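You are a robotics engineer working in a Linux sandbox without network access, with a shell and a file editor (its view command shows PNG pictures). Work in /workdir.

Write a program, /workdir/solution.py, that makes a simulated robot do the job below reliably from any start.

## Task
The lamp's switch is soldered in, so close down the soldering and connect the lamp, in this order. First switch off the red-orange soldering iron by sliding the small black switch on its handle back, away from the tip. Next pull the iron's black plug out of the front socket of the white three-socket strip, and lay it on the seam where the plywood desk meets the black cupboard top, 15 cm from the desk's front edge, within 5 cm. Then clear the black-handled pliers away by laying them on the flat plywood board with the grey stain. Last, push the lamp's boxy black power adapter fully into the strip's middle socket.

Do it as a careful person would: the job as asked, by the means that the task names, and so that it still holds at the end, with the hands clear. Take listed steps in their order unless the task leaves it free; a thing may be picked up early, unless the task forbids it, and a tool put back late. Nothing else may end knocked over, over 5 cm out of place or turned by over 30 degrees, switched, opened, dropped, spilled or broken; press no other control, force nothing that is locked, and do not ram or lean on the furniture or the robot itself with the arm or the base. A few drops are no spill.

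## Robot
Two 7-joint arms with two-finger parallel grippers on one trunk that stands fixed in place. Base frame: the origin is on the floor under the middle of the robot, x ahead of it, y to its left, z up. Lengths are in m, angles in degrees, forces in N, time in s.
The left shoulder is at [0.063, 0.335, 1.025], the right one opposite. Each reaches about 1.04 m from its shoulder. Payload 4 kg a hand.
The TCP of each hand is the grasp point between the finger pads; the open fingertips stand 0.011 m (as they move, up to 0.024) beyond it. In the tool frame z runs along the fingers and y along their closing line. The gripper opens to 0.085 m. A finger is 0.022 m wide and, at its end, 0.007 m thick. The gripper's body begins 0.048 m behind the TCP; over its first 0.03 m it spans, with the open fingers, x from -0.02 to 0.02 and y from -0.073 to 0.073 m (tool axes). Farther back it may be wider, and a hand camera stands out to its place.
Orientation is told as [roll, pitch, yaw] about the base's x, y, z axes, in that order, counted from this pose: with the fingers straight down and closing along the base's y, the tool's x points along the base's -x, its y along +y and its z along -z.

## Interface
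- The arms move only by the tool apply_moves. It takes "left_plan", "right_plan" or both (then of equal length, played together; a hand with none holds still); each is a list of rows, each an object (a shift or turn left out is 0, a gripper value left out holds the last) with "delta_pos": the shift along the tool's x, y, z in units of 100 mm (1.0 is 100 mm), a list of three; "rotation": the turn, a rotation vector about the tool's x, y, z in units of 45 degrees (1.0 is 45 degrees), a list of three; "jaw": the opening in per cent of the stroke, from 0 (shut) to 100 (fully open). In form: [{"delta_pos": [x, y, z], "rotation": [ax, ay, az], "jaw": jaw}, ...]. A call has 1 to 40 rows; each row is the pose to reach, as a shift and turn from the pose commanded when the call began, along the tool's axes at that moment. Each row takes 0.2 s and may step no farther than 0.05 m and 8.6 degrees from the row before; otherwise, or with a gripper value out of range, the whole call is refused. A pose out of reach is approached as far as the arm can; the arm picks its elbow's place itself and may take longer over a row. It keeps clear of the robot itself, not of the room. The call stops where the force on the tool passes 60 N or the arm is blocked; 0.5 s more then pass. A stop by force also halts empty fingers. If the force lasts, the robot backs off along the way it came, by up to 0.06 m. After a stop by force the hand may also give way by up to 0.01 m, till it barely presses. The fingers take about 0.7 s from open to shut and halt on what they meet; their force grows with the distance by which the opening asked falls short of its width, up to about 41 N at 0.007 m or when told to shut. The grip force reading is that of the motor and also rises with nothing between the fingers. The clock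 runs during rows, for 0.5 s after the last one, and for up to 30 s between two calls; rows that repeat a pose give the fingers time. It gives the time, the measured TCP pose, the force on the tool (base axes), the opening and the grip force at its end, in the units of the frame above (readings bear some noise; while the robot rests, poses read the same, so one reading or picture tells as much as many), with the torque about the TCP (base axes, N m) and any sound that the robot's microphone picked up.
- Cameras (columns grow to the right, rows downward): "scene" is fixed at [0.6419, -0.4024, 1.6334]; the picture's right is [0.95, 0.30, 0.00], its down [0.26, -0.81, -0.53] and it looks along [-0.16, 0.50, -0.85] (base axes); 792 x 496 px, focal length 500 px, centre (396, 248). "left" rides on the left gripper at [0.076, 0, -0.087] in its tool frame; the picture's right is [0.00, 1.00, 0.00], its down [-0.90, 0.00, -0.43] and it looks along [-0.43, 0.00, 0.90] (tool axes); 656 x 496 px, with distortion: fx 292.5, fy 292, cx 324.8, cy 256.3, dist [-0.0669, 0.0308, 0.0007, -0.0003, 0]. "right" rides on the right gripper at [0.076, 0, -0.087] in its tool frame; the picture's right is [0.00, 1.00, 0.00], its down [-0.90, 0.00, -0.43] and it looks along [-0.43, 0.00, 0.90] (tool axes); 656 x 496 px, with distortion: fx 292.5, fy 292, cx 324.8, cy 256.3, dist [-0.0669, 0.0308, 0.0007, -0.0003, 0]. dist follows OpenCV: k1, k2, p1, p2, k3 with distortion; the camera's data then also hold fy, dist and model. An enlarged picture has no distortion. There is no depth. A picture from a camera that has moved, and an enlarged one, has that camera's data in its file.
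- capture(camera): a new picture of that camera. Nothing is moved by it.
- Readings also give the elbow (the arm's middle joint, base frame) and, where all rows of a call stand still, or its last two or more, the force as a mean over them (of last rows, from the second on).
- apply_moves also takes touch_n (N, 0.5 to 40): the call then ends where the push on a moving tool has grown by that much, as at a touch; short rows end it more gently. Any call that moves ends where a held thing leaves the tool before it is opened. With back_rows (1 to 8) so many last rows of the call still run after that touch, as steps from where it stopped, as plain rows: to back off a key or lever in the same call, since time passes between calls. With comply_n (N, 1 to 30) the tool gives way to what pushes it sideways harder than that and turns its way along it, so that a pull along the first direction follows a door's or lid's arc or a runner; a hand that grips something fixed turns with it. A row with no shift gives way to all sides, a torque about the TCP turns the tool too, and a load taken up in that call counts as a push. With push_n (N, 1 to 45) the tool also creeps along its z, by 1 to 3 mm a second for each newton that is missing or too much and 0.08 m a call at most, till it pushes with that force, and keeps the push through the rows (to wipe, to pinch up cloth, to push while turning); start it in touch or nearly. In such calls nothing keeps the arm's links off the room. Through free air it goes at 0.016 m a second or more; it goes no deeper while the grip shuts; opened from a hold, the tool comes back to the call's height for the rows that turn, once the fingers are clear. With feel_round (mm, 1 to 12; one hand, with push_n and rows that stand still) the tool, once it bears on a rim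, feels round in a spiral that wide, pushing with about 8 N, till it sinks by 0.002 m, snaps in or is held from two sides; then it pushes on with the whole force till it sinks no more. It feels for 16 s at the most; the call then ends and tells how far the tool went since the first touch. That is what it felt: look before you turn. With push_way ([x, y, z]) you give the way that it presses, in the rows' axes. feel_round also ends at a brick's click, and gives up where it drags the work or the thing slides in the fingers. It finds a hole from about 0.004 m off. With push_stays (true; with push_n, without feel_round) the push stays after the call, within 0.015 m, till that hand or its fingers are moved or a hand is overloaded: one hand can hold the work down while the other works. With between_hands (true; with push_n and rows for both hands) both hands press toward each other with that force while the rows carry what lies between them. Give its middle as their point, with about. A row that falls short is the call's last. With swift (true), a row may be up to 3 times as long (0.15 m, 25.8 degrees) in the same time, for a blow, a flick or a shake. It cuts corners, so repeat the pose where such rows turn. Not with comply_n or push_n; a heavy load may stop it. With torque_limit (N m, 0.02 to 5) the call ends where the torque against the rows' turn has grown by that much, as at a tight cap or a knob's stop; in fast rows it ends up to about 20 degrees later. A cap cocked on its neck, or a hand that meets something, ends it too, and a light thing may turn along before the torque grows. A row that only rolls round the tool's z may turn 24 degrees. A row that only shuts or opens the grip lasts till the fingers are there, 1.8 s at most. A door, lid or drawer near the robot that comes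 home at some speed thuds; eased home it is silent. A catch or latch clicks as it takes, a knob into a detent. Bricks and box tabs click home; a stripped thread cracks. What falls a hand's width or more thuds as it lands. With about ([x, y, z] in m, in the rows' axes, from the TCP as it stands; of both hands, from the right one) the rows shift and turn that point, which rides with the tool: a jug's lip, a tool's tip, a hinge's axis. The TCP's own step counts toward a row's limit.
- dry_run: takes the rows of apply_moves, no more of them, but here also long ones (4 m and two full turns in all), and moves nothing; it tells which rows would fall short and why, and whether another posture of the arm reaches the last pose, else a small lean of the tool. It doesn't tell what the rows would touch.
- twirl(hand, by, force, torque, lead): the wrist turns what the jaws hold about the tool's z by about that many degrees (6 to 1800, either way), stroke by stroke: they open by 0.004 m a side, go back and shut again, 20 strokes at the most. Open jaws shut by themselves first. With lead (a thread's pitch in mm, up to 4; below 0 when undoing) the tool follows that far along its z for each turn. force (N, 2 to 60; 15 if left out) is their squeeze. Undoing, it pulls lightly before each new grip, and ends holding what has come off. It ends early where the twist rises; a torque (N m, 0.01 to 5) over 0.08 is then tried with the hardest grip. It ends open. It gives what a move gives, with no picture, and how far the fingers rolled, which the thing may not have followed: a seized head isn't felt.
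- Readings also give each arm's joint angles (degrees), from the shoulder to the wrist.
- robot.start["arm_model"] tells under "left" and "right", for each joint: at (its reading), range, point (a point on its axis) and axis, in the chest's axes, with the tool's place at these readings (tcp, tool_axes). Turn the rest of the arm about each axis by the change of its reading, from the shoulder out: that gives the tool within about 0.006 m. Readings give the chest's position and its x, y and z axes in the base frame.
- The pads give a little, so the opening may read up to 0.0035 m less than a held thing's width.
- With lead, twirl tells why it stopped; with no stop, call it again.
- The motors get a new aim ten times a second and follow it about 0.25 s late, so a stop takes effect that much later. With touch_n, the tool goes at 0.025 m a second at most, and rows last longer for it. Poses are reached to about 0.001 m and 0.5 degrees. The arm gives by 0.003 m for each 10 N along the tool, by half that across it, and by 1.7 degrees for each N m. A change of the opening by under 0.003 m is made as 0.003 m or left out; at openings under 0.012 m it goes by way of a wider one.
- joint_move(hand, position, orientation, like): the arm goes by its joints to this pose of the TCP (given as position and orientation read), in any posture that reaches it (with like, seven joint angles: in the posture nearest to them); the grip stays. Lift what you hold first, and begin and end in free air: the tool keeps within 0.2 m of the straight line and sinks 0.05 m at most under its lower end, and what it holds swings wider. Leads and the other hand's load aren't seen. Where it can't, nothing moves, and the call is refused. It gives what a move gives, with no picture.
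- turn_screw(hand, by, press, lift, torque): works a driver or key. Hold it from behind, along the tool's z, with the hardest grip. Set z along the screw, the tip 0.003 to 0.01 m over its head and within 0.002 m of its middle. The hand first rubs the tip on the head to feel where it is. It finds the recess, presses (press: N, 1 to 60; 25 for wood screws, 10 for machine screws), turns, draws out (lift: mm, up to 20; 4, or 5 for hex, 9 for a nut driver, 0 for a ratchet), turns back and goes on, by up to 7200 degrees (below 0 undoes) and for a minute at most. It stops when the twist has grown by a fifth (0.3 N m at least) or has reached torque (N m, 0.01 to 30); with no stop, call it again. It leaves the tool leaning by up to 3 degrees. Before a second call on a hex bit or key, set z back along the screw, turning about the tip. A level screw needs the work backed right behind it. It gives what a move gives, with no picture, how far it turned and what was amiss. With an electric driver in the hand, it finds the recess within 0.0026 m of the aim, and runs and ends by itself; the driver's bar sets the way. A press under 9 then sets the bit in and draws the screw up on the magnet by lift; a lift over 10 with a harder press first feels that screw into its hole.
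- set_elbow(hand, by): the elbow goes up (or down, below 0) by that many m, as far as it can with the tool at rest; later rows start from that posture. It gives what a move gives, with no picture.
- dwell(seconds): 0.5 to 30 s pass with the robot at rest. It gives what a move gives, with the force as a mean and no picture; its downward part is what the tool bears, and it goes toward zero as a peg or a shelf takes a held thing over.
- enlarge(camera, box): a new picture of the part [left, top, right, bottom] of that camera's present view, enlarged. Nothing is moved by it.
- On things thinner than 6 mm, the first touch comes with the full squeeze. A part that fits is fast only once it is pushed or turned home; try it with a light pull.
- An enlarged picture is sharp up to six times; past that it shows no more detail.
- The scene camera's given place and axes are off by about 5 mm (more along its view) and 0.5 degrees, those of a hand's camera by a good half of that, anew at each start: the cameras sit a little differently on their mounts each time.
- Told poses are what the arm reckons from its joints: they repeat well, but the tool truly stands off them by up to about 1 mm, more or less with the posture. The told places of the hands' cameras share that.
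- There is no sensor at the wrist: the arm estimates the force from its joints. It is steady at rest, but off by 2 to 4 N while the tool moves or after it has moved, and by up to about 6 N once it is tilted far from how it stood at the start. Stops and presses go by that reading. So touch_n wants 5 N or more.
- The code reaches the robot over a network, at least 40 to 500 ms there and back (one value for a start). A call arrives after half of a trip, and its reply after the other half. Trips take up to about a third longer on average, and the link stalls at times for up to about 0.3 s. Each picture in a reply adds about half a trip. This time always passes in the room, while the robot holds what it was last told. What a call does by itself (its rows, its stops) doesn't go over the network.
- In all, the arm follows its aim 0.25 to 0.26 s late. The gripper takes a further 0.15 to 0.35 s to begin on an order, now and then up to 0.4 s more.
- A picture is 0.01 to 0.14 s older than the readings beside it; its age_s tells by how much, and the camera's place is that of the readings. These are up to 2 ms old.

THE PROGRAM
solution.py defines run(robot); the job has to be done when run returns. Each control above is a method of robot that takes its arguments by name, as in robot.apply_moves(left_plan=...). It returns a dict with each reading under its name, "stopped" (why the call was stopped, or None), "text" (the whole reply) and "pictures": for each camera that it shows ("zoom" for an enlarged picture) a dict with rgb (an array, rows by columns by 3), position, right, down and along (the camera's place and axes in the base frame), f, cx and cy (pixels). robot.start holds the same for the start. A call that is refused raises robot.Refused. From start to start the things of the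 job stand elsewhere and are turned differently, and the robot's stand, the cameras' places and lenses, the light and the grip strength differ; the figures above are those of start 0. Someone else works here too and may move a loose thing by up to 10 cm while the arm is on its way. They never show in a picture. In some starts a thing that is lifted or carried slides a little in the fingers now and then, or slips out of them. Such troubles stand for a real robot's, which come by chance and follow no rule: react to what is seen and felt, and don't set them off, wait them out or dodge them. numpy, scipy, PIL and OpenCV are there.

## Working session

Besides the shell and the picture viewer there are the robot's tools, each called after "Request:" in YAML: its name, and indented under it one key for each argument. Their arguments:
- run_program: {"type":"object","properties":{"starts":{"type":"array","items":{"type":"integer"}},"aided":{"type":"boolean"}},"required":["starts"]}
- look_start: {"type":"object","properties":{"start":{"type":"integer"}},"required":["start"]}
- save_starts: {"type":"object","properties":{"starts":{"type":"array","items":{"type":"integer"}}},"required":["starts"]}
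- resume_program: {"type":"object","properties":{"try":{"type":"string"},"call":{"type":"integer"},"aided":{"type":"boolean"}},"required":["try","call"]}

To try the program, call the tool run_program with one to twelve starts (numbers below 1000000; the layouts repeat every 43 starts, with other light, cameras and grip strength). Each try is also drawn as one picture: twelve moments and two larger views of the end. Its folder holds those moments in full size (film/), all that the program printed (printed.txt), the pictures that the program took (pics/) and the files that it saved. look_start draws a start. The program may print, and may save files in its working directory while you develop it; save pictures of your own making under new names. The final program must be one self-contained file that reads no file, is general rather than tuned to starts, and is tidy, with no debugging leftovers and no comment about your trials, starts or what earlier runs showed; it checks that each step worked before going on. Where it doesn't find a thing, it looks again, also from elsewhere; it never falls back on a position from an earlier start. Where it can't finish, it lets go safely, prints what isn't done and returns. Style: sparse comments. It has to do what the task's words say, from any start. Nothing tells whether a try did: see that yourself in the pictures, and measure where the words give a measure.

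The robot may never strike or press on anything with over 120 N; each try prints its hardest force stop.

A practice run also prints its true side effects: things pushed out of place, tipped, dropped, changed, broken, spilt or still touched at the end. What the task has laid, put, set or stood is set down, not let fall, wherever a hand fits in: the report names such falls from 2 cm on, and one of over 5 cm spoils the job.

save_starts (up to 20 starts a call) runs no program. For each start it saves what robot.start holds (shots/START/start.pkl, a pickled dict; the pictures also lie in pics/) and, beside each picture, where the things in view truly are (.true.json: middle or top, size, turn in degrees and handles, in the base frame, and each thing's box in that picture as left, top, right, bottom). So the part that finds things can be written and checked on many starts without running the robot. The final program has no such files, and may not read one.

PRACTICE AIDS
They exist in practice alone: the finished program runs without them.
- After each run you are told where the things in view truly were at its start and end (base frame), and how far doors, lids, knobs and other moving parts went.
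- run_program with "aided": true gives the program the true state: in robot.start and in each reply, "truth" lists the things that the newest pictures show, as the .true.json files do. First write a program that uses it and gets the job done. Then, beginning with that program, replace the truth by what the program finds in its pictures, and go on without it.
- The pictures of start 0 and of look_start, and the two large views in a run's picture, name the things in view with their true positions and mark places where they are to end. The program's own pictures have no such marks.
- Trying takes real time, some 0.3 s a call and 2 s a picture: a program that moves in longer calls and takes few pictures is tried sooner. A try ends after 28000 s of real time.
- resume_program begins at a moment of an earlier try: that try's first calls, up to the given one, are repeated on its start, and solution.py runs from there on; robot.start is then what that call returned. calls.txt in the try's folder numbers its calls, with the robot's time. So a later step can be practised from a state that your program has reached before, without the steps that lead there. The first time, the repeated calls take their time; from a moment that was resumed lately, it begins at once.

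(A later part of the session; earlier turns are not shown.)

```bash
cd /workdir && cat src/d_job.py
```

```text
# ---------------------------------------------------------------- the job

FINDERS = {"iron": (find_iron, 0.07), "strip": (find_strip, 0.15), "seam": (find_seam, 0.2),
           "pliers": (find_pliers, 0.11), "board": (find_board, 0.14), "adapter": (find_adapter, 0.055)}


class Job:
    def __init__(self, robot):
        readings = dict(robot.start, lenses=robot.start["pictures"])
        self.left, self.right = (Arm(robot, name, readings) for name in ("left", "right"))
        self.desk = self.socket = self.front = self.seam = self.plug_place = None
        self.seen = {}

    def overview(self, arm, distances=(0.46, 0.66)):
        for x in distances:
            arm.travel(np.array([x, 0.2 * arm.side, 1.12]), tool_axes(0, 12), STROKE)
            yield arm.picture()

    def spot(self, name, view):
        found = FINDERS[name][0](view, self.desk)
        if found:
            self.seen[name] = found
        return found

    def search(self, name):
        """Looks over the whole desk with both hands' cameras, then with the scene camera."""
        arms = (self.right, self.left) if name in ("pliers", "board") else (self.left, self.right)
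        for arm in arms:
            arm.park()
        for arm in arms:
            found = any(self.spot(name, view) for view in self.overview(arm, (0.56, 0.68, 0.4)))
            arm.park()
            if found:
                return self.seen[name]
        if not self.spot(name, View(self.left.call("capture", camera="scene")["pictures"]["scene"])):
            raise Missed(f"the {name} can't be seen")
        return self.seen[name]

    def recall(self, name):
        """The last sighting of a thing; it is used once, so that a second attempt looks anew."""
        if name not in self.seen:
            self.search(name)
        return self.seen.pop(name)

    def locate(self, arm, name):
        """A close look at a thing, following it if it is no longer where it was."""
        for _ in range(4):
            expected = self.recall(name).place
            arm.look_at(expected)
            found = self.spot(name, arm.zoom(expected, FINDERS[name][1]))
            if found and flat_distance(found.place, expected) < 0.015:
                return found
            self.seen.pop(name, None)
            self.spot(name, arm.picture())
        raise Missed(f"the {name} can't be made out")

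    def survey(self):
        for arm in (self.right, self.left):
            arm.make_ready()
        views = {arm: list(self.overview(arm)) for arm in (self.right, self.left)}
        self.right.park()
        self.desk = np.mean([desk_height(*pair) for pair in views.values()])
        for name in FINDERS:
            arm = self.right if name in ("pliers", "board") else self.left
            any(self.spot(name, view) for view in views[arm])

    def measure_socket(self):
        """Sights the middle socket from several sides, which also fixes the desk's height and the left camera."""
        socket, sightings = self.recall("strip"), []
        for distance, heading, tilt in ((0.26, 0, 0), (0.18, 40, 8), (0.2, 100, 12), (0.26, 160, 16), (0.16, 175, 36)):
            self.left.look_at(socket.place, distance, bearing(socket.along) + heading, tilt)
            view = self.left.zoom(socket.place, 0.055)
            marks = socket_marks(view, socket)
            if marks is not None:
                sightings.append((view, marks))
                socket, self.left.mount = fit_socket(sightings, socket)
        if len(sightings) < 3:
            raise Missed("the middle socket can't be made out")
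        self.socket, self.desk = socket, socket.place[2] - STRIP_HEIGHT
        self.plug_place = self.front = socket.place - SOCKET_PITCH * socket.along
        self.left.move(self.left.place + 0.1 * UP)

    # -- the iron's switch

    def switch_off(self):
        iron = self.locate(self.left, "iron")
        if iron.set_back > SLIDER_OFF:
            return
        holder, pusher = (self.left, self.right) if iron.back[1] > 0 else (self.right, self.left)
        pusher.park()
        axes = tool_axes(bearing(iron.back), -35)
        place = at_height(iron.place + 0.04 * iron.back, self.desk + 0.028)
        holder.travel(place - 0.07 * axes[:, 2], axes, 0.055)
        holder.swing_elbow(6, 18)
        if holder.touch(place, 8, 0.025):
            raise Missed("the hand met something above the iron")
        holder.close_on(0.022, 0.038)
        for force in (14, 26, 40, None):
            pusher.look_at(iron.slider, 0.24, wrap(bearing(iron.back) - 90, 180))
            iron = self.spot("iron", pusher.zoom(iron.slider + 0.03 * iron.back, 0.06))
            if not iron or iron.set_back > SLIDER_OFF or force is None:
                break
            self.push_slider(pusher, iron, force)
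        pusher.park()
        holder.let_go(0.02)
        if self.locate(self.left, "iron").set_back < SLIDER_OFF:
            raise Missed("the iron's switch is still on")

    def push_slider(self, arm, iron, force):
        axes = tool_axes(wrap(bearing(iron.back) - 90, 180))
        over = iron.slider + UP * (tip_length(0) + 0.002)
        arm.travel(over + 0.05 * UP, axes, 0.0)
        arm.move(over + 0.008 * UP)
        if arm.touch(over - 0.006 * UP, 5, 0.006):
            start = at_height(over - 0.02 * iron.back, arm.pose()[0][2] - 0.0025)
            arm.move(over + 0.008 * UP)
            arm.move(start + 0.008 * UP)
            if not arm.touch(start, 6):
                arm.trim(start)
                arm.play(arm.place + (0.021 + force / 4000) * iron.back, speed=0.008, rest=0, touch_n=force)
                arm.move(arm.place - 0.008 * iron.back)
        arm.move(arm.place + 0.06 * UP)

    # -- the iron's plug

    def locate_plug(self):
        for expected in (self.plug_place, self.seam.place, self.front):
            expected, views = at_height(expected, self.desk + 0.035), []
            for shift in (0, -0.09, 0.09):
                self.left.look_at(expected + shift * self.socket.along, 0.24, bearing(self.seam.across))
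                views.append(self.left.zoom(expected, 0.09))
            plug = find_plug(views, expected, bearing(self.seam.across))
            if plug:
                self.plug_place = plug.place
                return plug
        raise Missed("the iron's plug can't be made out")

    def unplug(self, tolerances=(0.02, 0.02, 0.02, 0.03, 0.045)):
        self.seam = self.seam or self.recall("seam")
        for tolerance in tolerances:
            plug = self.locate_plug()
            if flat_distance(plug.place, self.seam.place) < tolerance and plug.tilt < 20:
                return
            if np.linalg.norm(plug.place - self.front - UP * PLUG_SIZE[2] / 2) < 0.006:
                self.loosen_plug()
            else:
                self.lay_plug(plug)
        raise Missed("the plug doesn't lie on the seam")

    def loosen_plug(self):
        """Upright, the stretched arm is too weak for the pull; a grip on two corners lets the hand lean outward."""
        arm, heading = self.left, bearing(self.socket.along) + bearing(PLUG_SIZE[1::-1])
        axes = tool_axes(heading, 35)
        place = self.front + 0.002 * UP - 0.006 * level(heading) - lowest_corner(axes, 0.053)
        arm.travel(place + 0.06 * UP, axes, 0.07)
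        arm.touch(place, 7, 0.025)
        arm.close_on(0.034, 0.06)
        seated = arm.pose()[0]
        if not arm.pull_up(0.009):
            raise Missed("the plug didn't come loose")
        arm.play(at_height(arm.place + seated - arm.pose()[0], arm.place[2]))
        arm.touch(arm.place + (seated[2] + 0.011 - arm.pose()[0][2]) * UP, 6)
        arm.let_go()

    def lay_plug(self, plug):
        """Takes the plug by its sides, or by its ends if it has rolled over, and stands it on the seam."""
        arm, along = self.left, self.socket.along
        if abs(plug.roll) < 20:
            attitude, axes, depth = box_axes(plug.yaw, 0), tool_axes(plug.yaw + 90), 0.007
        else:
            lean = np.clip(np.sign(plug.roll) * 21 - plug.roll, -45, 45)
            attitude, axes, depth = box_axes(plug.yaw, plug.roll), tool_axes(plug.yaw, lean), -0.007
        place = plug.place + (depth - tip_length(0.04)) * axes[:, 2]
        arm.travel(place - 0.05 * axes[:, 2], axes, 0.058, elbow=(20, 50) if depth > 0 else WIDE_ELBOW)
        arm.touch(place, 7, 0.02)
        arm.close_on(0.032, 0.044)
        swing = box_axes(bearing(along), 0) @ attitude.T
        held = swing @ (arm.pose()[0] - plug.place)
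        if not arm.pull_up(0.009):
            raise Missed("the plug didn't come out")
        self.plug_place = (plug.place + self.seam.place) / 2
        standing = self.seam.place - 0.005 * along + UP * (PIN_LENGTH + PLUG_SIZE[2] / 2)
        route = [at_height(plug.place, standing[2] + 0.016), standing + 0.013 * UP]
        if plug.place[2] > standing[2] + 0.012:
            off_strip = at_height(self.front - (SOCKET_PITCH / 2 + 0.024) * along, standing[2] + STRIP_HEIGHT + 0.008)
            route[:1] = at_height(plug.place, off_strip[2]), off_strip, at_height(off_strip, route[0][2])
        for point in route:
            arm.move(point + held, swing @ axes, speed=0.08, spin=25)
            if DROP and np.array_equal(point, route[DROP[0][0]]):
                arm.move(arm.place + DROP[0][1] * (route[DROP[0][0] + 1] - point)); DROP.pop(0)
                arm.grip(0.05); arm.move(arm.place + 0.05 * UP); raise Missed('test drop')
        arm.touch(standing + held - 0.008 * UP, 5)
        self.plug_place = standing
        arm.let_go()

    # -- the pliers

    def pliers_on(self, board):
        self.right.look_at(board.place)
        view = self.right.zoom(board.place, 0.16)
        board, pliers = find_board(view, self.desk) or board, find_pliers(view, board.place[2])
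        return pliers and np.all(abs((pliers.place - board.place) @ turn(UP * board.angle))[:2] < [0.035, 0.025])

    def clear_pliers(self):
        arm = self.right
        self.left.park()
        board = self.locate(arm, "board")
        pliers = self.locate(arm, "pliers")
        facing = bearing(board.place - arm.shoulder)
        slant = 11 + pliers.spread / 2
        side, laid = min(((side, board.angle + half) for side in (1, -1) for half in (0, 180)),
                         key=lambda c: abs(wrap(c[1] - c[0] * slant - facing)))
        half_axes = turn(UP * (pliers.heading - side * pliers.spread / 2))
        spot = pliers.pivot + half_axes @ [-0.066, side * 0.0194, 0]
        axes = tool_axes(pliers.heading - side * slant, 26)
        place = spot - lowest_corner(axes, 0.03) - 0.01 * level(pliers.heading - side * slant)
        arm.travel(place + 0.06 * UP, axes, 0.036)
        arm.picture()
        arm.touch(place + 0.008 * UP, 6, 0.025)
        arm.touch(place - 0.008 * UP, 5, 0.008)
        arm.play(arm.place + 0.001 * UP)
        held = arm.pose()[0] - pliers.place
        arm.close_on(0.012, 0.024)
        arm.move(arm.place + 0.04 * UP, speed=0.06)
        arm.picture()
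        swing = turn(UP * wrap(laid - pliers.heading))
        place = board.place + swing @ held
        arm.move(at_height(place, arm.place[2]), swing @ axes, speed=0.12)
        arm.picture()
        arm.touch(place - 0.006 * UP, 5)
        arm.let_go(0.016)
        if not self.pliers_on(board):
            raise Missed("the pliers don't lie on the board")
        arm.park()

    # -- the lamp's adapter

    def plug_in(self):
        if not self.adapter_is_started():
            self.start_adapter()
            if not self.adapter_is_started():
                raise Missed("the adapter doesn't stand in the socket")
        self.press_adapter()

    def adapter_is_started(self):
        self.left.look_at(self.socket.place, 0.26)
        return adapter_stands_in(self.left.zoom(self.socket.place, 0.07), self.socket)

    def start_adapter(self):
        arm = self.left
        adapter = self.locate(arm, "adapter")
        axes = tool_axes(bearing(adapter.axes[:, 2]) + 180, -32)
        place = adapter.place - 0.025 * axes[:, 2]
        arm.travel(place - 0.03 * axes[:, 2] + 0.05 * UP, axes, 0.082)
        arm.picture()
        if arm.touch(place - 0.01 * axes[:, 2] + 0.015 * UP, 8, 0.025) or arm.touch(place, 8, 0.025):
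            raise Missed("the hand met something above the adapter")
        arm.close_on(0.056, 0.067)
        arm.snapped = False
        arm.move(arm.place + 0.075 * UP, speed=0.06)
        upright, axes = tool_axes(bearing(self.socket.along)), tool_axes(bearing(self.socket.along), 90 - 32)
        centre = self.socket.place + UP * (ADAPTER_SIZE[2] / 2 + PIN_LENGTH)
        place = centre - 0.025 * axes[:, 2]
        for share in (1 / 3, 1 / 2, 1):
            arm.swing_elbow(*WIDE_ELBOW)
            arm.move(arm.place + share * (place - arm.place) * [1, 1, 0],
                     arm.axes @ turn(share * turn_between(arm.axes, axes)), speed=0.06, spin=25)
        arm.move(place + 0.025 * UP, speed=0.05)
        held = held_adapter_centre(arm.zoom(centre + 0.025 * UP, 0.045), centre + 0.025 * UP, upright)
        _log('NOTE held', None if held is None else ((held - centre - 0.025 * UP) * 1000).round(1))
        if held is not None:
            place = arm.place + centre - held
        arm.move(place + 0.008 * UP, speed=0.05)
        arm.touch(place - 0.012 * UP, 7, 0.006)
        _log('touch depth', place[2] - arm.pose()[0][2])
        arm.call("apply_moves", left_plan=[{}] * 3, push_n=15, feel_round=9, push_way=(-UP @ arm.axes).tolist())
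        arm.place, arm.axes = arm.pose()
        arm.zoom(centre, 0.04)
        _log('feel depth', place[2] - arm.pose()[0][2])
        if arm.place[2] > place[2] - 0.005:
            raise Missed("the pins didn't find their holes")
        arm.let_go(0.02)

    def press_adapter(self):
        """Presses on the adapter's back, keeping the fingertips over its middle while the arm bends."""
        arm, axes = self.left, tool_axes(bearing(self.socket.place - self.left.shoulder), 25)
        top = self.socket.place + UP * ADAPTER_SIZE[2]
        place = top - lowest_corner(axes, 0.0)
        arm.travel(place + 0.04 * UP, axes, 0.0)
        arm.move(place + 0.02 * UP)
        arm.trim(place + 0.02 * UP)
        unloaded = arm.read("force")[2]
        arm.touch(arm.place - 0.024 * UP, 6, 0.015)
        for _ in range(20):
            force, gap = arm.read("force")[2] - unloaded, arm.fingertip()[2] - top[2]
            if force > 48 or arm.snapped and (force > 30 or gap < 0 and force > 24):
                break
            if arm.play(arm.place - 0.003 * UP + (top - arm.fingertip()) * [1, 1, 0]):
                break
        _log('gap', gap, force, arm.snapped)
        arm.move(place + 0.04 * UP, speed=0.06)
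        if abs(gap) > (0.004 if arm.snapped else 0.001):
            raise Missed("the adapter isn't fully in")
        if not self.adapter_is_started():
            raise Missed("the adapter doesn't stand in the socket")

    def attempt(self, step):
        for _ in range(4):
            try:
                return step()
            except (Missed, self.left.robot.Refused) as error:
                reason = str(error)
                _log('MISSED', reason)
                for arm in (self.right, self.left):
                    with suppress(Missed, arm.robot.Refused):
                        arm.withdraw()
        raise Failed(reason)


def run(robot):
    job = Job(robot)
    steps = [(job.survey, "looking over the desk"),
             (job.measure_socket, "finding the middle socket"),
             (job.switch_off, "switching off the soldering iron"),
             (job.unplug, "pulling its plug and laying it on the seam"),
             (job.clear_pliers, "laying the pliers on the board"),
             (job.plug_in, "plugging the lamp's adapter into the middle socket")]
    for number, (step, _) in enumerate(steps):
        _TAG[0] = step.__name__
        _log('==', step.__name__)
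        try:
            job.attempt(step)
        except Failed as error:
            print(f"Stopped, as {error}. Not done: " + "; ".join(words for _, words in steps[number:]) + ".")
            return
    job.left.park()
```

```bash
cd /workdir && ls runs/027_start102 | head -50; grep -n -E "NOTE|==|MISSED|PIC|TOUCH|stopped|heard" runs/027_start102/log.txt | cut -c1-330
```

```text
calls.txt
film
film.png
log.txt
pics
printed.txt
solution.py
v000_unplug_leftz.pkl
v001_unplug_leftz.pkl
v002_unplug_leftz.pkl
v003_unplug_leftz.pkl
v004_unplug_leftz.pkl
v005_unplug_leftz.pkl
v006_unplug_leftz.pkl
v007_unplug_leftz.pkl
v008_unplug_leftz.pkl
v009_unplug_leftz.pkl
v010_unplug_leftz.pkl
v011_unplug_leftz.pkl
v012_unplug_leftz.pkl
v013_unplug_leftz.pkl
v014_unplug_leftz.pkl
v015_unplug_leftz.pkl
v016_unplug_leftz.pkl
v017_unplug_leftz.pkl
v018_unplug_leftz.pkl
v019_unplug_leftz.pkl
v020_unplug_leftz.pkl
v021_unplug_leftz.pkl
v022_unplug_leftz.pkl
v023_unplug_leftz.pkl
v024_unplug_leftz.pkl
v025_unplug_leftz.pkl
v026_unplug_leftz.pkl
v027_unplug_leftz.pkl
v028_unplug_leftz.pkl
v029_unplug_leftz.pkl
v030_unplug_leftz.pkl
v031_unplug_leftz.pkl
v032_unplug_leftz.pkl
v033_unplug_leftz.pkl
v034_unplug_leftz.pkl
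v035_unplug_leftz.pkl
v036_unplug_leftz.pkl
v037_unplug_leftz.pkl
v038_unplug_leftz.pkl
v039_unplug_leftz.pkl
v040_unplug_leftz.pkl
v041_unplug_leftz.pkl
v042_unplug_leftz.pkl
1:== drop (0, 0.7)
3:    PIC v000_unplug_leftz [('on plug', [0.655, 0.36, 0.783], 180.0, 0), (' pliers', [0.573, -0.199, 0.756], -90.0, 0), (' offcut', [0.73, 0.12, 0.759], -90.0, 0), ('adapter', [0.516, 0.325, 0.77], -58.0, 90), ('ng iron', [0.47, 0.061, 0.766], -96.0, 1)]
6:    PIC v001_unplug_leftz [('on plug', [0.655, 0.36, 0.783], 180.0, 0), (' pliers', [0.573, -0.199, 0.756], -90.0, 0), (' offcut', [0.73, 0.12, 0.759], -90.0, 0), ('adapter', [0.516, 0.325, 0.77], -58.0, 90), ('ng iron', [0.47, 0.061, 0.766], -96.0, 1)]
8:    PIC v002_unplug_leftz [('on plug', [0.655, 0.36, 0.783], 180.0, 0), (' pliers', [0.573, -0.199, 0.756], -90.0, 0), (' offcut', [0.73, 0.12, 0.759], -90.0, 0), ('adapter', [0.516, 0.325, 0.77], -58.0, 90)]
9:NOTE plug 0.671 ([0.6531, 0.3611, 0.7921], [0.0, -37.0, 1.0])
18:    apply_moves left [0.6505, 0.3552, 0.8242] [0.0, 35.2, -138.2] F [-0.7, 0.1, -0.7] w 0.0538 j [39, 50, 45, 103, -17, 15, -40] el [0.32, 0.13, 1.29] heard: pop
25:    PIC v003_unplug_leftz [('on plug', [0.655, 0.36, 0.795], 180.0, 1), (' pliers', [0.573, -0.199, 0.756], -90.0, 0), (' offcut', [0.73, 0.12, 0.759], -90.0, 0), ('adapter', [0.516, 0.325, 0.77], -58.0, 90), ('ng iron', [0.47, 0.061, 0.766], -96.0, 1)]
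27:    PIC v004_unplug_leftz [('on plug', [0.655, 0.36, 0.795], 180.0, 1), (' pliers', [0.573, -0.199, 0.756], -90.0, 0), (' offcut', [0.73, 0.12, 0.759], -90.0, 0), ('adapter', [0.516, 0.325, 0.77], -58.0, 90), ('ng iron', [0.47, 0.061, 0.766], -96.0, 1)]
29:    PIC v005_unplug_leftz [('on plug', [0.655, 0.36, 0.795], 180.0, 1), (' pliers', [0.573, -0.199, 0.756], -90.0, 0), (' offcut', [0.73, 0.12, 0.759], -90.0, 0), ('adapter', [0.516, 0.325, 0.77], -58.0, 90)]
30:NOTE plug 0.773 ([0.6555, 0.3621, 0.8013], [-0.0, -1.0, 5.0])
42:MISSED test drop
51:    PIC v006_unplug_leftz [('on plug', [0.581, 0.361, 0.771], 162.0, 54), (' pliers', [0.573, -0.199, 0.756], -90.0, 0), (' offcut', [0.73, 0.12, 0.759], -90.0, 0), ('adapter', [0.516, 0.325, 0.77], -58.0, 90), ('ng iron', [0.47, 0.061, 0.766], -96.0, 1)]
54:    PIC v007_unplug_leftz [('on plug', [0.581, 0.361, 0.771], 162.0, 54), (' pliers', [0.573, -0.199, 0.756], -90.0, 0), (' offcut', [0.73, 0.12, 0.759], -90.0, 0), ('adapter', [0.516, 0.325, 0.77], -58.0, 90), ('ng iron', [0.47, 0.061, 0.766], -96.0, 1)]
56:    PIC v008_unplug_leftz [('on plug', [0.581, 0.361, 0.771], 162.0, 54), (' pliers', [0.573, -0.199, 0.756], -90.0, 0), (' offcut', [0.73, 0.12, 0.759], -90.0, 0), ('adapter', [0.516, 0.325, 0.77], -58.0, 90), ('ng iron', [0.47, 0.061, 0.766], -96.0, 1)]
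57:NOTE plug 0.632 ([0.5738, 0.363, 0.7714], [-16.0, -46.0, 8.0])
60:    apply_moves left [0.5573, 0.3676, 0.8118] [0.2, 25.1, 164.0] F [-0.3, -0.7, 2.8] w 0.0582 j [-22, 36, -15, 118, -36, 6, 63] el [0.28, 0.43, 1.37] stopped in row 12 (left hand): TOUCH; the commanded pose now lies on the row's line, as far along as the tool got
61:    apply_moves left [0.5575, 0.3679, 0.8118] [0.2, 25.1, 164.0] F [-0.6, -0.9, 1.1] w 0.0582 j [-22, 36, -15, 118, -35, 6, 63] el [0.28, 0.43, 1.37] stopped in row 3 (left hand): TOUCH; the commanded pose now lies on the row's line, as far along as the tool got
63:MISSED the grip missed
75:    PIC v009_unplug_leftz [('on plug', [0.583, 0.344, 0.768], 172.0, 65), (' pliers', [0.573, -0.199, 0.756], -90.0, 0), (' offcut', [0.73, 0.12, 0.759], -90.0, 0), ('adapter', [0.514, 0.337, 0.77], 0.0, 90), ('ng iron', [0.47, 0.061, 0.766], -96.0, 1)]
78:    PIC v010_unplug_leftz [('on plug', [0.583, 0.344, 0.768], 172.0, 65), (' pliers', [0.573, -0.199, 0.756], -90.0, 0), (' offcut', [0.73, 0.12, 0.759], -90.0, 0), ('adapter', [0.514, 0.337, 0.77], 0.0, 90), ('ng iron', [0.47, 0.061, 0.766], -96.0, 1)]
80:    PIC v011_unplug_leftz [('on plug', [0.583, 0.344, 0.768], 172.0, 65), (' pliers', [0.573, -0.199, 0.756], -90.0, 0), (' offcut', [0.73, 0.12, 0.759], -90.0, 0), ('adapter', [0.514, 0.337, 0.77], 0.0, 90), ('ng iron', [0.47, 0.061, 0.766], -96.0, 1)]
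81:NOTE plug 0.579 ([0.5887, 0.3265, 0.7708], [-6.0, 48.0, 0.0])
86:MISSED the grip missed
95:    PIC v012_unplug_leftz [('on plug', [0.577, 0.339, 0.77], 171.0, 58), (' pliers', [0.573, -0.199, 0.756], -90.0, 0), (' offcut', [0.73, 0.12, 0.759], -90.0, 0), ('adapter', [0.505, 0.336, 0.77], -99.0, 90), ('ng iron', [0.47, 0.061, 0.766], -96.0, 1)]
98:    PIC v013_unplug_leftz [('on plug', [0.577, 0.339, 0.77], 171.0, 58), (' pliers', [0.573, -0.199, 0.756], -90.0, 0), (' offcut', [0.73, 0.12, 0.759], -90.0, 0), ('adapter', [0.505, 0.336, 0.77], -99.0, 90), ('ng iron', [0.47, 0.061, 0.766], -96.0, 1)]
100:    PIC v014_unplug_leftz [('on plug', [0.577, 0.339, 0.77], 171.0, 58), (' pliers', [0.573, -0.199, 0.756], -90.0, 0), (' offcut', [0.73, 0.12, 0.759], -90.0, 0), ('adapter', [0.505, 0.336, 0.77], -99.0, 90), ('ng iron', [0.47, 0.061, 0.766], -96.0, 1)]
101:NOTE plug 0.634 ([0.5693, 0.3404, 0.7705], [-9.0, -52.0, 3.0])
112:    apply_moves left [0.6037, 0.287, 0.8058] [-0.1, -21.1, -179.9] F [-1.1, -0.2, -0.3] w 0.04 j [11, 62, 20, 53, -17, 88, 5] el [0.43, 0.26, 1.22] stopped in row 9 (left hand): TOUCH; the commanded pose now lies on the row's line, as far along as the tool got
113:    apply_moves left [0.6037, 0.287, 0.8058] [-0.1, -21.1, -179.9] F [-1.4, -0.7, -0.9] w 0.04 j [11, 62, 20, 53, -17, 88, 5] el [0.43, 0.26, 1.22] stopped in row 3 (left hand): TOUCH; the commanded pose now lies on the row's line, as far along as the tool got
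119:    PIC v015_unplug_leftz [('on plug', [0.599, 0.29, 0.771], 179.0, 3), (' pliers', [0.573, -0.199, 0.756], -90.0, 0), (' offcut', [0.73, 0.12, 0.759], -90.0, 0), ('adapter', [0.505, 0.336, 0.77], -99.0, 90), ('ng iron', [0.47, 0.061, 0.766], -96.0, 1)]
122:    PIC v016_unplug_leftz [('on plug', [0.599, 0.29, 0.771], 179.0, 3), (' pliers', [0.573, -0.199, 0.756], -90.0, 0), (' offcut', [0.73, 0.12, 0.759], -90.0, 0), ('adapter', [0.505, 0.336, 0.77], -99.0, 90), ('ng iron', [0.47, 0.061, 0.766], -96.0, 1)]
124:    PIC v017_unplug_leftz [('on plug', [0.599, 0.29, 0.771], 179.0, 3), (' pliers', [0.573, -0.199, 0.756], -90.0, 0), (' offcut', [0.73, 0.12, 0.759], -90.0, 0), ('adapter', [0.505, 0.336, 0.77], -99.0, 90), ('ng iron', [0.47, 0.061, 0.766], -96.0, 1)]
125:NOTE plug 0.683 ([0.5987, 0.2914, 0.7762], [-1.0, -3.0, 11.0])
127:    PIC v018_unplug_leftz [('on plug', [0.599, 0.29, 0.771], 179.0, 3), (' pliers', [0.573, -0.199, 0.756], -90.0, 0), (' offcut', [0.73, 0.12, 0.759], -90.0, 0), ('adapter', [0.505, 0.336, 0.77], -99.0, 90), ('ng iron', [0.47, 0.061, 0.766], -96.0, 1)]
129:    PIC v019_unplug_leftz [('on plug', [0.599, 0.29, 0.771], 179.0, 3), (' pliers', [0.573, -0.199, 0.756], -90.0, 0), (' offcut', [0.73, 0.12, 0.759], -90.0, 0), ('adapter', [0.505, 0.336, 0.77], -99.0, 90), ('ng iron', [0.47, 0.061, 0.766], -96.0, 1)]
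131:    PIC v020_unplug_leftz [('on plug', [0.599, 0.29, 0.771], 179.0, 3), (' pliers', [0.573, -0.199, 0.756], -90.0, 0), (' offcut', [0.73, 0.12, 0.759], -90.0, 0), ('adapter', [0.505, 0.336, 0.77], -99.0, 90), ('ng iron', [0.47, 0.061, 0.766], -96.0, 1)]
132:NOTE plug 0.694 ([0.5985, 0.2915, 0.7762], [-2.0, -1.0, 10.0])
138:    apply_moves left [0.6546, 0.3644, 0.8216] [0.2, -0.1, -90.2] F [-1.6, -0.5, 0.2] w 0.0358 j [16, 55, 40, 71, -36, 66, -63] el [0.4, 0.24, 1.26] stopped in row 6 (left hand): TOUCH; the commanded pose now lies on the row's line, as far along as the tool got
139:    apply_moves left [0.6546, 0.3644, 0.8216] [0.2, -0.1, -90.2] F [-1.4, -0.4, -0.3] w 0.0358 j [16, 55, 40, 72, -36, 66, -63] el [0.4, 0.24, 1.26] stopped in row 3 (left hand): TOUCH; the commanded pose now lies on the row's line, as far along as the tool got
143:== drop (0, 1.0)
145:    PIC v021_unplug_leftz [('on plug', [0.655, 0.367, 0.801], 179.0, 8), (' pliers', [0.573, -0.199, 0.756], -90.0, 0), (' offcut', [0.73, 0.12, 0.759], -90.0, 0), ('adapter', [0.505, 0.336, 0.77], -99.0, 90), ('ng iron', [0.47, 0.061, 0.766], -96.0, 1)]
147:    PIC v022_unplug_leftz [('on plug', [0.655, 0.367, 0.801], 179.0, 8), (' pliers', [0.573, -0.199, 0.756], -90.0, 0), (' offcut', [0.73, 0.12, 0.759], -90.0, 0), ('adapter', [0.505, 0.336, 0.77], -99.0, 90), ('ng iron', [0.47, 0.061, 0.766], -96.0, 1)]
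149:    PIC v023_unplug_leftz [('on plug', [0.655, 0.367, 0.801], 179.0, 8), (' pliers', [0.573, -0.199, 0.756], -90.0, 0), (' offcut', [0.73, 0.12, 0.759], -90.0, 0), ('adapter', [0.505, 0.336, 0.77], -99.0, 90)]
150:NOTE plug 0.737 ([0.6547, 0.3704, 0.8053], [-0.0, 0.0, 9.0])
162:MISSED test drop
171:    PIC v024_unplug_leftz [('on plug', [0.577, 0.343, 0.771], 167.0, 5), (' pliers', [0.573, -0.199, 0.756], -90.0, 0), (' offcut', [0.73, 0.12, 0.759], -90.0, 0), ('adapter', [0.505, 0.336, 0.77], -99.0, 90), ('ng iron', [0.47, 0.061, 0.766], -96.0, 1)]
174:    PIC v025_unplug_leftz [('on plug', [0.577, 0.343, 0.771], 167.0, 5), (' pliers', [0.573, -0.199, 0.756], -90.0, 0), (' offcut', [0.73, 0.12, 0.759], -90.0, 0), ('adapter', [0.505, 0.336, 0.77], -99.0, 90), ('ng iron', [0.47, 0.061, 0.766], -96.0, 1)]
176:    PIC v026_unplug_leftz [('on plug', [0.577, 0.343, 0.771], 167.0, 5), (' pliers', [0.573, -0.199, 0.756], -90.0, 0), (' offcut', [0.73, 0.12, 0.759], -90.0, 0), ('adapter', [0.505, 0.336, 0.77], -99.0, 90), ('ng iron', [0.47, 0.061, 0.766], -96.0, 1)]
177:NOTE plug 0.635 ([0.5787, 0.343, 0.7815], [-8.0, 11.0, -10.0])
179:    apply_moves left [0.5792, 0.342, 0.8091] [-0.1, -0.2, -97.6] F [-1.3, -1.4, -0.8] w 0.0582 j [21, 48, 39, 90, -35, 55, -53] el [0.36, 0.22, 1.3] stopped in row 12 (left hand): TOUCH; the commanded pose now lies on the row's line, as far along as the tool got
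180:    apply_moves left [0.5797, 0.3426, 0.8091] [0.0, -0.2, -97.6] F [-1.1, -0.2, 0.3] w 0.0582 j [21, 48, 39, 90, -35, 54, -53] el [0.36, 0.22, 1.3] stopped in row 3 (left hand): TOUCH; the commanded pose now lies on the row's line, as far along as the tool got
188:    apply_moves left [0.5967, 0.2867, 0.8112] [0.1, -0.2, -90.0] F [-2.2, -0.3, -0.3] w 0.0358 j [27, 50, 40, 86, -36, 57, -67] el [0.35, 0.19, 1.29] stopped in row 7 (left hand): TOUCH; the commanded pose now lies on the row's line, as far along as the tool got
189:    apply_moves left [0.5968, 0.2866, 0.8112] [0.1, -0.2, -90.0] F [-1.1, -0.5, -0.2] w 0.0358 j [27, 50, 40, 86, -36, 57, -67] el [0.35, 0.19, 1.29] stopped in row 3 (left hand): TOUCH; the commanded pose now lies on the row's line, as far along as the tool got
194:    PIC v027_unplug_leftz [('on plug', [0.597, 0.289, 0.771], 180.0, 5), (' pliers', [0.573, -0.199, 0.756], -90.0, 0), (' offcut', [0.73, 0.12, 0.759], -90.0, 0), ('adapter', [0.512, 0.339, 0.77], 5.0, 90), ('ng iron', [0.47, 0.061, 0.766], -96.0, 1)]
196:    PIC v028_unplug_leftz [('on plug', [0.597, 0.289, 0.771], 180.0, 5), (' pliers', [0.573, -0.199, 0.756], -90.0, 0), (' offcut', [0.73, 0.12, 0.759], -90.0, 0), ('adapter', [0.512, 0.339, 0.77], 5.0, 90), ('ng iron', [0.47, 0.061, 0.766], -96.0, 1)]
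198:    PIC v029_unplug_leftz [('on plug', [0.597, 0.289, 0.771], 180.0, 5), (' pliers', [0.573, -0.199, 0.756], -90.0, 0), (' offcut', [0.73, 0.12, 0.759], -90.0, 0), ('adapter', [0.512, 0.339, 0.77], 5.0, 90), ('ng iron', [0.47, 0.061, 0.766], -96.0, 1)]
199:NOTE plug 0.689 ([0.5964, 0.29, 0.7759], [-0.0, -2.0, 9.0])
201:    PIC v030_unplug_leftz [('on plug', [0.597, 0.289, 0.771], 180.0, 5), (' pliers', [0.573, -0.199, 0.756], -90.0, 0), (' offcut', [0.73, 0.12, 0.759], -90.0, 0), ('adapter', [0.512, 0.339, 0.77], 5.0, 90), ('ng iron', [0.47, 0.061, 0.766], -96.0, 1)]
203:    PIC v031_unplug_leftz [('on plug', [0.597, 0.289, 0.771], 180.0, 5), (' pliers', [0.573, -0.199, 0.756], -90.0, 0), (' offcut', [0.73, 0.12, 0.759], -90.0, 0), ('adapter', [0.512, 0.339, 0.77], 5.0, 90), ('ng iron', [0.47, 0.061, 0.766], -96.0, 1)]
205:    PIC v032_unplug_leftz [('on plug', [0.597, 0.289, 0.771], 180.0, 5), (' pliers', [0.573, -0.199, 0.756], -90.0, 0), (' offcut', [0.73, 0.12, 0.759], -90.0, 0), ('adapter', [0.512, 0.339, 0.77], 5.0, 90), ('ng iron', [0.47, 0.061, 0.766], -96.0, 1)]
206:NOTE plug 0.691 ([0.5963, 0.2899, 0.7753], [-0.0, -1.0, 9.0])
212:    apply_moves left [0.6557, 0.3646, 0.8207] [0.2, -0.1, -90.0] F [-1.4, -0.4, 0.2] w 0.0358 j [15, 55, 39, 71, -34, 65, -64] el [0.4, 0.25, 1.26] stopped in row 6 (left hand): TOUCH; the commanded pose now lies on the row's line, as far along as the tool got
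213:    apply_moves left [0.6559, 0.3645, 0.8207] [0.2, -0.1, -90.0] F [-1.2, -0.8, -0.1] w 0.0358 j [15, 55, 39, 71, -34, 65, -64] el [0.4, 0.25, 1.26] stopped in row 3 (left hand): TOUCH; the commanded pose now lies on the row's line, as far along as the tool got
217:== drop (1, 0.5)
219:    PIC v033_unplug_leftz [('on plug', [0.656, 0.368, 0.801], 180.0, 9), (' pliers', [0.573, -0.199, 0.756], -90.0, 0), (' offcut', [0.73, 0.12, 0.759], -90.0, 0), ('adapter', [0.512, 0.339, 0.77], 5.0, 90), ('ng iron', [0.47, 0.061, 0.766], -96.0, 1)]
221:    PIC v034_unplug_leftz [('on plug', [0.656, 0.368, 0.801], 180.0, 9), (' pliers', [0.573, -0.199, 0.756], -90.0, 0), (' offcut', [0.73, 0.12, 0.759], -90.0, 0), ('adapter', [0.512, 0.339, 0.77], 5.0, 90), ('ng iron', [0.47, 0.061, 0.766], -96.0, 1)]
223:    PIC v035_unplug_leftz [('on plug', [0.656, 0.368, 0.801], 180.0, 9), (' pliers', [0.573, -0.199, 0.756], -90.0, 0), (' offcut', [0.73, 0.12, 0.759], -90.0, 0), ('adapter', [0.512, 0.339, 0.77], 5.0, 90)]
224:NOTE plug 0.79 ([0.6557, 0.3716, 0.806], [-0.0, -0.0, -7.0])
237:MISSED test drop
246:    PIC v036_unplug_leftz [('on plug', [0.573, 0.347, 0.771], 166.0, 5), (' pliers', [0.573, -0.199, 0.756], -90.0, 0), (' offcut', [0.73, 0.12, 0.759], -90.0, 0), ('adapter', [0.512, 0.339, 0.77], 5.0, 90), ('ng iron', [0.47, 0.061, 0.766], -96.0, 1)]
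249:    PIC v037_unplug_leftz [('on plug', [0.573, 0.347, 0.771], 166.0, 5), (' pliers', [0.573, -0.199, 0.756], -90.0, 0), (' offcut', [0.73, 0.12, 0.759], -90.0, 0), ('adapter', [0.512, 0.339, 0.77], 5.0, 90), ('ng iron', [0.47, 0.061, 0.766], -96.0, 1)]
251:    PIC v038_unplug_leftz [('on plug', [0.573, 0.347, 0.771], 166.0, 5), (' pliers', [0.573, -0.199, 0.756], -90.0, 0), (' offcut', [0.73, 0.12, 0.759], -90.0, 0), ('adapter', [0.512, 0.339, 0.77], 5.0, 90), ('ng iron', [0.47, 0.061, 0.766], -96.0, 1)]
252:NOTE plug 0.654 ([0.5737, 0.3472, 0.7811], [-14.0, 52.0, 6.0])
263:    apply_moves left [0.5845, 0.287, 0.8061] [0.0, 21.1, -179.6] F [-1.3, -0.6, 0.3] w 0.0406 j [30, 40, 34, 113, -63, 22, 52] el [0.3, 0.2, 1.34] stopped in row 9 (left hand): TOUCH; the commanded pose now lies on the row's line, as far along as the tool got
264:    apply_moves left [0.5847, 0.2869, 0.8061] [0.0, 21.2, -179.7] F [0.0, -1.7, -0.2] w 0.0406 j [29, 40, 34, 113, -63, 21, 52] el [0.3, 0.2, 1.34] stopped in row 3 (left hand): TOUCH; the commanded pose now lies on the row's line, as far along as the tool got
269:    PIC v039_unplug_leftz [('on plug', [0.594, 0.289, 0.768], -179.0, 68), (' pliers', [0.573, -0.199, 0.756], -90.0, 0), (' offcut', [0.73, 0.12, 0.759], -90.0, 0), ('adapter', [0.511, 0.339, 0.77], 15.0, 90), ('ng iron', [0.47, 0.061, 0.766], -96.0, 1)]
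272:    PIC v040_unplug_leftz [('on plug', [0.594, 0.289, 0.768], -179.0, 68), (' pliers', [0.573, -0.199, 0.756], -90.0, 0), (' offcut', [0.73, 0.12, 0.759], -90.0, 0), ('adapter', [0.511, 0.339, 0.77], 15.0, 90), ('ng iron', [0.47, 0.061, 0.766], -96.0, 1)]
274:    PIC v041_unplug_leftz [('on plug', [0.594, 0.289, 0.768], -179.0, 68), (' pliers', [0.573, -0.199, 0.756], -90.0, 0), (' offcut', [0.73, 0.12, 0.759], -90.0, 0), ('adapter', [0.511, 0.339, 0.77], 15.0, 90), ('ng iron', [0.47, 0.061, 0.766], -96.0, 1)]
275:NOTE plug 0.548 ([0.5852, 0.2912, 0.7674], [-14.0, -41.0, -13.0])
286:    apply_moves left [0.6053, 0.2867, 0.8087] [0.1, -20.8, -179.8] F [-1.1, -0.8, -1.6] w 0.0419 j [16, 64, 32, 54, -27, 90, 11] el [0.43, 0.23, 1.21] stopped in row 8 (left hand): TOUCH; the commanded pose now lies on the row's line, as far along as the tool got
287:    apply_moves left [0.6053, 0.2867, 0.8087] [0.1, -20.8, -179.8] F [-1.2, -0.9, -1.5] w 0.0419 j [16, 64, 32, 54, -27, 90, 11] el [0.43, 0.23, 1.21] stopped in row 3 (left hand): TOUCH; the commanded pose now lies on the row's line, as far along as the tool got
292:    PIC v042_unplug_leftz [('on plug', [0.614, 0.29, 0.771], -174.0, 4), (' pliers', [0.573, -0.199, 0.756], -90.0, 0), (' offcut', [0.73, 0.12, 0.759], -90.0, 0), ('adapter', [0.511, 0.339, 0.77], 15.0, 90), ('ng iron', [0.47, 0.061, 0.766], -96.0, 1)]
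294:    PIC v043_unplug_leftz [('on plug', [0.614, 0.29, 0.771], -174.0, 4), (' pliers', [0.573, -0.199, 0.756], -90.0, 0), (' offcut', [0.73, 0.12, 0.759], -90.0, 0), ('adapter', [0.511, 0.339, 0.77], 15.0, 90), ('ng iron', [0.47, 0.061, 0.766], -96.0, 1)]
296:    PIC v044_unplug_leftz [('on plug', [0.614, 0.29, 0.771], -174.0, 4), (' pliers', [0.573, -0.199, 0.756], -90.0, 0), (' offcut', [0.73, 0.12, 0.759], -90.0, 0), ('adapter', [0.511, 0.339, 0.77], 15.0, 90), ('ng iron', [0.47, 0.061, 0.766], -96.0, 1)]
297:NOTE plug 0.637 ([0.6135, 0.2909, 0.7772], [4.0, 2.0, 6.0])
299:    PIC v045_unplug_leftz [('on plug', [0.614, 0.29, 0.771], -174.0, 4), (' pliers', [0.573, -0.199, 0.756], -90.0, 0), (' offcut', [0.73, 0.12, 0.759], -90.0, 0), ('adapter', [0.511, 0.339, 0.77], 15.0, 90), ('ng iron', [0.47, 0.061, 0.766], -96.0, 1)]
301:    PIC v046_unplug_leftz [('on plug', [0.614, 0.29, 0.771], -174.0, 4), (' pliers', [0.573, -0.199, 0.756], -90.0, 0), (' offcut', [0.73, 0.12, 0.759], -90.0, 0), ('adapter', [0.511, 0.339, 0.77], 15.0, 90), ('ng iron', [0.47, 0.061, 0.766], -96.0, 1)]
303:    PIC v047_unplug_leftz [('on plug', [0.614, 0.29, 0.771], -174.0, 4), (' pliers', [0.573, -0.199, 0.756], -90.0, 0), (' offcut', [0.73, 0.12, 0.759], -90.0, 0), ('adapter', [0.511, 0.339, 0.77], 15.0, 90), ('ng iron', [0.47, 0.061, 0.766], -96.0, 1)]
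304:NOTE plug 0.656 ([0.6135, 0.2911, 0.7771], [5.0, -1.0, 9.0])
310:    apply_moves left [0.6549, 0.3648, 0.8232] [0.3, -0.1, -89.9] F [-1.4, -0.6, -0.6] w 0.0358 j [20, 58, 51, 72, -45, 70, -58] el [0.4, 0.22, 1.24] stopped in row 6 (left hand): TOUCH; the commanded pose now lies on the row's line, as far along as the tool got
311:    apply_moves left [0.6549, 0.3648, 0.8232] [0.3, -0.1, -89.9] F [-1.0, -0.6, -1.0] w 0.0358 j [20, 58, 51, 72, -44, 70, -58] el [0.4, 0.22, 1.24] stopped in row 3 (left hand): TOUCH; the commanded pose now lies on the row's line, as far along as the tool got
315:== drop (2, 0.5)
317:    PIC v048_unplug_leftz [('on plug', [0.655, 0.368, 0.801], 180.0, 9), (' pliers', [0.573, -0.199, 0.756], -90.0, 0), (' offcut', [0.73, 0.12, 0.759], -90.0, 0), ('adapter', [0.511, 0.339, 0.77], 15.0, 90), ('ng iron', [0.47, 0.061, 0.766], -96.0, 1)]
319:    PIC v049_unplug_leftz [('on plug', [0.655, 0.368, 0.801], 180.0, 9), (' pliers', [0.573, -0.199, 0.756], -90.0, 0), (' offcut', [0.73, 0.12, 0.759], -90.0, 0), ('adapter', [0.511, 0.339, 0.77], 15.0, 90), ('ng iron', [0.47, 0.061, 0.766], -96.0, 1)]
321:    PIC v050_unplug_leftz [('on plug', [0.655, 0.368, 0.801], 180.0, 9), (' pliers', [0.573, -0.199, 0.756], -90.0, 0), (' offcut', [0.73, 0.12, 0.759], -90.0, 0), ('adapter', [0.511, 0.339, 0.77], 15.0, 90)]
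322:NOTE plug 0.732 ([0.6548, 0.3718, 0.8051], [-0.0, 1.0, 11.0])
336:MISSED test drop
345:    PIC v051_unplug_leftz [('on plug', [0.587, 0.32, 0.771], 176.0, 4), (' pliers', [0.573, -0.199, 0.756], -90.0, 0), (' offcut', [0.73, 0.12, 0.759], -90.0, 0), ('adapter', [0.511, 0.339, 0.77], 15.0, 90), ('ng iron', [0.47, 0.061, 0.766], -96.0, 1)]
348:    PIC v052_unplug_leftz [('on plug', [0.587, 0.32, 0.771], 176.0, 4), (' pliers', [0.573, -0.199, 0.756], -90.0, 0), (' offcut', [0.73, 0.12, 0.759], -90.0, 0), ('adapter', [0.511, 0.339, 0.77], 15.0, 90), ('ng iron', [0.47, 0.061, 0.766], -96.0, 1)]
350:    PIC v053_unplug_leftz [('on plug', [0.587, 0.32, 0.771], 176.0, 4), (' pliers', [0.573, -0.199, 0.756], -90.0, 0), (' offcut', [0.73, 0.12, 0.759], -90.0, 0), ('adapter', [0.511, 0.339, 0.77], 15.0, 90), ('ng iron', [0.47, 0.061, 0.766], -96.0, 1)]
351:NOTE plug 0.675 ([0.5885, 0.3211, 0.7797], [-3.0, 50.0, 1.0])
361:    apply_moves left [0.5843, 0.287, 0.807] [0.1, 21.1, 179.9] F [-2.3, -1.1, 0.9] w 0.0403 j [29, 40, 35, 113, -64, 22, 53] el [0.3, 0.2, 1.34] stopped in row 8 (left hand): TOUCH; the commanded pose now lies on the row's line, as far along as the tool got
362:    apply_moves left [0.5842, 0.2868, 0.807] [0.2, 21.1, 179.9] F [-1.4, -0.6, 1.4] w 0.0403 j [29, 40, 34, 113, -64, 22, 53] el [0.3, 0.2, 1.34] stopped in row 4 (left hand): TOUCH; the commanded pose now lies on the row's line, as far along as the tool got
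367:    PIC v054_unplug_leftz [('on plug', [0.588, 0.289, 0.768], 179.0, 68), (' pliers', [0.573, -0.199, 0.756], -90.0, 0), (' offcut', [0.73, 0.12, 0.759], -90.0, 0), ('adapter', [0.511, 0.339, 0.77], 15.0, 90), ('ng iron', [0.47, 0.061, 0.766], -96.0, 1)]
370:    PIC v055_unplug_leftz [('on plug', [0.588, 0.289, 0.768], 179.0, 68), (' pliers', [0.573, -0.199, 0.756], -90.0, 0), (' offcut', [0.73, 0.12, 0.759], -90.0, 0), ('adapter', [0.511, 0.339, 0.77], 15.0, 90), ('ng iron', [0.47, 0.061, 0.766], -96.0, 1)]
372:    PIC v056_unplug_leftz [('on plug', [0.588, 0.289, 0.768], 179.0, 68), (' pliers', [0.573, -0.199, 0.756], -90.0, 0), (' offcut', [0.73, 0.12, 0.759], -90.0, 0), ('adapter', [0.511, 0.339, 0.77], 15.0, 90), ('ng iron', [0.47, 0.061, 0.766], -96.0, 1)]
373:NOTE plug 0.602 ([0.5793, 0.291, 0.7686], [-2.0, -64.0, 1.0])
383:    apply_moves left [0.6034, 0.2864, 0.8076] [0.2, -20.8, 179.5] F [-2.0, -0.6, -1.9] w 0.04 j [8, 61, 10, 54, -9, 87, 2] el [0.43, 0.29, 1.23] stopped in row 8 (left hand): TOUCH; the commanded pose now lies on the row's line, as far along as the tool got
384:    apply_moves left [0.6034, 0.2864, 0.8076] [0.2, -20.7, 179.5] F [-1.0, -1.4, -1.6] w 0.04 j [8, 61, 10, 54, -9, 87, 2] el [0.43, 0.29, 1.23] stopped in row 3 (left hand): TOUCH; the commanded pose now lies on the row's line, as far along as the tool got
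390:    PIC v057_unplug_leftz [('on plug', [0.598, 0.287, 0.771], 179.0, 3), (' pliers', [0.573, -0.199, 0.756], -90.0, 0), (' offcut', [0.73, 0.12, 0.759], -90.0, 0), ('adapter', [0.511, 0.339, 0.77], 15.0, 90), ('ng iron', [0.47, 0.061, 0.766], -96.0, 1)]
392:    PIC v058_unplug_leftz [('on plug', [0.598, 0.287, 0.771], 179.0, 3), (' pliers', [0.573, -0.199, 0.756], -90.0, 0), (' offcut', [0.73, 0.12, 0.759], -90.0, 0), ('adapter', [0.511, 0.339, 0.77], 15.0, 90), ('ng iron', [0.47, 0.061, 0.766], -96.0, 1)]
394:    PIC v059_unplug_leftz [('on plug', [0.598, 0.287, 0.771], 179.0, 3), (' pliers', [0.573, -0.199, 0.756], -90.0, 0), (' offcut', [0.73, 0.12, 0.759], -90.0, 0), ('adapter', [0.511, 0.339, 0.77], 15.0, 90), ('ng iron', [0.47, 0.061, 0.766], -96.0, 1)]
395:NOTE plug 0.679 ([0.597, 0.2883, 0.7752], [-1.0, -0.0, 9.0])
397:    PIC v060_unplug_leftz [('on plug', [0.598, 0.287, 0.771], 179.0, 3), (' pliers', [0.573, -0.199, 0.756], -90.0, 0), (' offcut', [0.73, 0.12, 0.759], -90.0, 0), ('adapter', [0.511, 0.339, 0.77], 15.0, 90), ('ng iron', [0.47, 0.061, 0.766], -96.0, 1)]
399:    PIC v061_unplug_leftz [('on plug', [0.598, 0.287, 0.771], 179.0, 3), (' pliers', [0.573, -0.199, 0.756], -90.0, 0), (' offcut', [0.73, 0.12, 0.759], -90.0, 0), ('adapter', [0.511, 0.339, 0.77], 15.0, 90), ('ng iron', [0.47, 0.061, 0.766], -96.0, 1)]
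401:    PIC v062_unplug_leftz [('on plug', [0.598, 0.287, 0.771], 179.0, 3), (' pliers', [0.573, -0.199, 0.756], -90.0, 0), (' offcut', [0.73, 0.12, 0.759], -90.0, 0), ('adapter', [0.511, 0.339, 0.77], 15.0, 90), ('ng iron', [0.47, 0.061, 0.766], -96.0, 1)]
402:NOTE plug 0.689 ([0.5971, 0.2884, 0.7761], [-1.0, -0.0, 8.0])
408:    apply_moves left [0.6557, 0.3641, 0.8213] [-0.1, -0.1, -90.0] F [-0.3, -0.9, -0.4] w 0.0358 j [11, 53, 30, 70, -26, 63, -69] el [0.39, 0.27, 1.27] stopped in row 6 (left hand): TOUCH; the commanded pose now lies on the row's line, as far along as the tool got
409:    apply_moves left [0.6558, 0.364, 0.8213] [-0.1, -0.1, -90.0] F [-0.2, -1.5, -1.0] w 0.0358 j [11, 53, 30, 70, -26, 63, -69] el [0.39, 0.27, 1.27] stopped in row 3 (left hand): TOUCH; the commanded pose now lies on the row's line, as far along as the tool got
413:== drop None
415:    PIC v063_unplug_leftz [('on plug', [0.656, 0.367, 0.801], -180.0, 9), (' pliers', [0.573, -0.199, 0.756], -90.0, 0), (' offcut', [0.73, 0.12, 0.759], -90.0, 0), ('adapter', [0.511, 0.339, 0.77], 15.0, 90), ('ng iron', [0.47, 0.061, 0.766], -96.0, 1)]
417:    PIC v064_unplug_leftz [('on plug', [0.656, 0.367, 0.801], -180.0, 9), (' pliers', [0.573, -0.199, 0.756], -90.0, 0), (' offcut', [0.73, 0.12, 0.759], -90.0, 0), ('adapter', [0.511, 0.339, 0.77], 15.0, 90), ('ng iron', [0.47, 0.061, 0.766], -96.0, 1)]
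419:    PIC v065_unplug_leftz [('on plug', [0.656, 0.367, 0.801], -180.0, 9), (' pliers', [0.573, -0.199, 0.756], -90.0, 0), (' offcut', [0.73, 0.12, 0.759], -90.0, 0), ('adapter', [0.511, 0.339, 0.77], 15.0, 90)]
420:NOTE plug 0.791 ([0.6556, 0.3697, 0.8057], [0.0, 0.0, -6.0])
432:    apply_moves left [0.5946, 0.286, 0.791] [-0.1, -0.1, -90.1] F [-0.8, 0.3, -0.6] w 0.0358 j [20, 49, 28, 87, -27, 51, -73] el [0.36, 0.22, 1.3] stopped in row 9 (left hand): TOUCH; the commanded pose now lies on the row's line, as far along as the tool got
433:    apply_moves left [0.5946, 0.286, 0.791] [-0.1, -0.1, -90.1] F [-0.8, 0.2, -0.8] w 0.0358 j [21, 49, 28, 87, -27, 51, -73] el [0.36, 0.22, 1.3] stopped in row 2 (left hand): TOUCH; the commanded pose now lies on the row's line, as far along as the tool got
438:    PIC v066_unplug_leftz [('on plug', [0.594, 0.283, 0.771], 178.0, 2), (' pliers', [0.573, -0.199, 0.756], -90.0, 0), (' offcut', [0.73, 0.12, 0.759], -90.0, 0), ('adapter', [0.511, 0.339, 0.77], 15.0, 90), ('ng iron', [0.47, 0.061, 0.766], -96.0, 1)]
440:    PIC v067_unplug_leftz [('on plug', [0.594, 0.283, 0.771], 178.0, 2), (' pliers', [0.573, -0.199, 0.756], -90.0, 0), (' offcut', [0.73, 0.12, 0.759], -90.0, 0), ('adapter', [0.511, 0.339, 0.77], 15.0, 90), ('ng iron', [0.47, 0.061, 0.766], -96.0, 1)]
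443:    PIC v068_unplug_leftz [('on plug', [0.594, 0.283, 0.771], 178.0, 2), (' pliers', [0.573, -0.199, 0.756], -90.0, 0), (' offcut', [0.73, 0.12, 0.759], -90.0, 0), ('adapter', [0.511, 0.339, 0.77], 15.0, 90), ('ng iron', [0.47, 0.061, 0.766], -96.0, 1)]
444:NOTE plug 0.67 ([0.5939, 0.2847, 0.7758], [-1.0, -1.0, 11.0])
```

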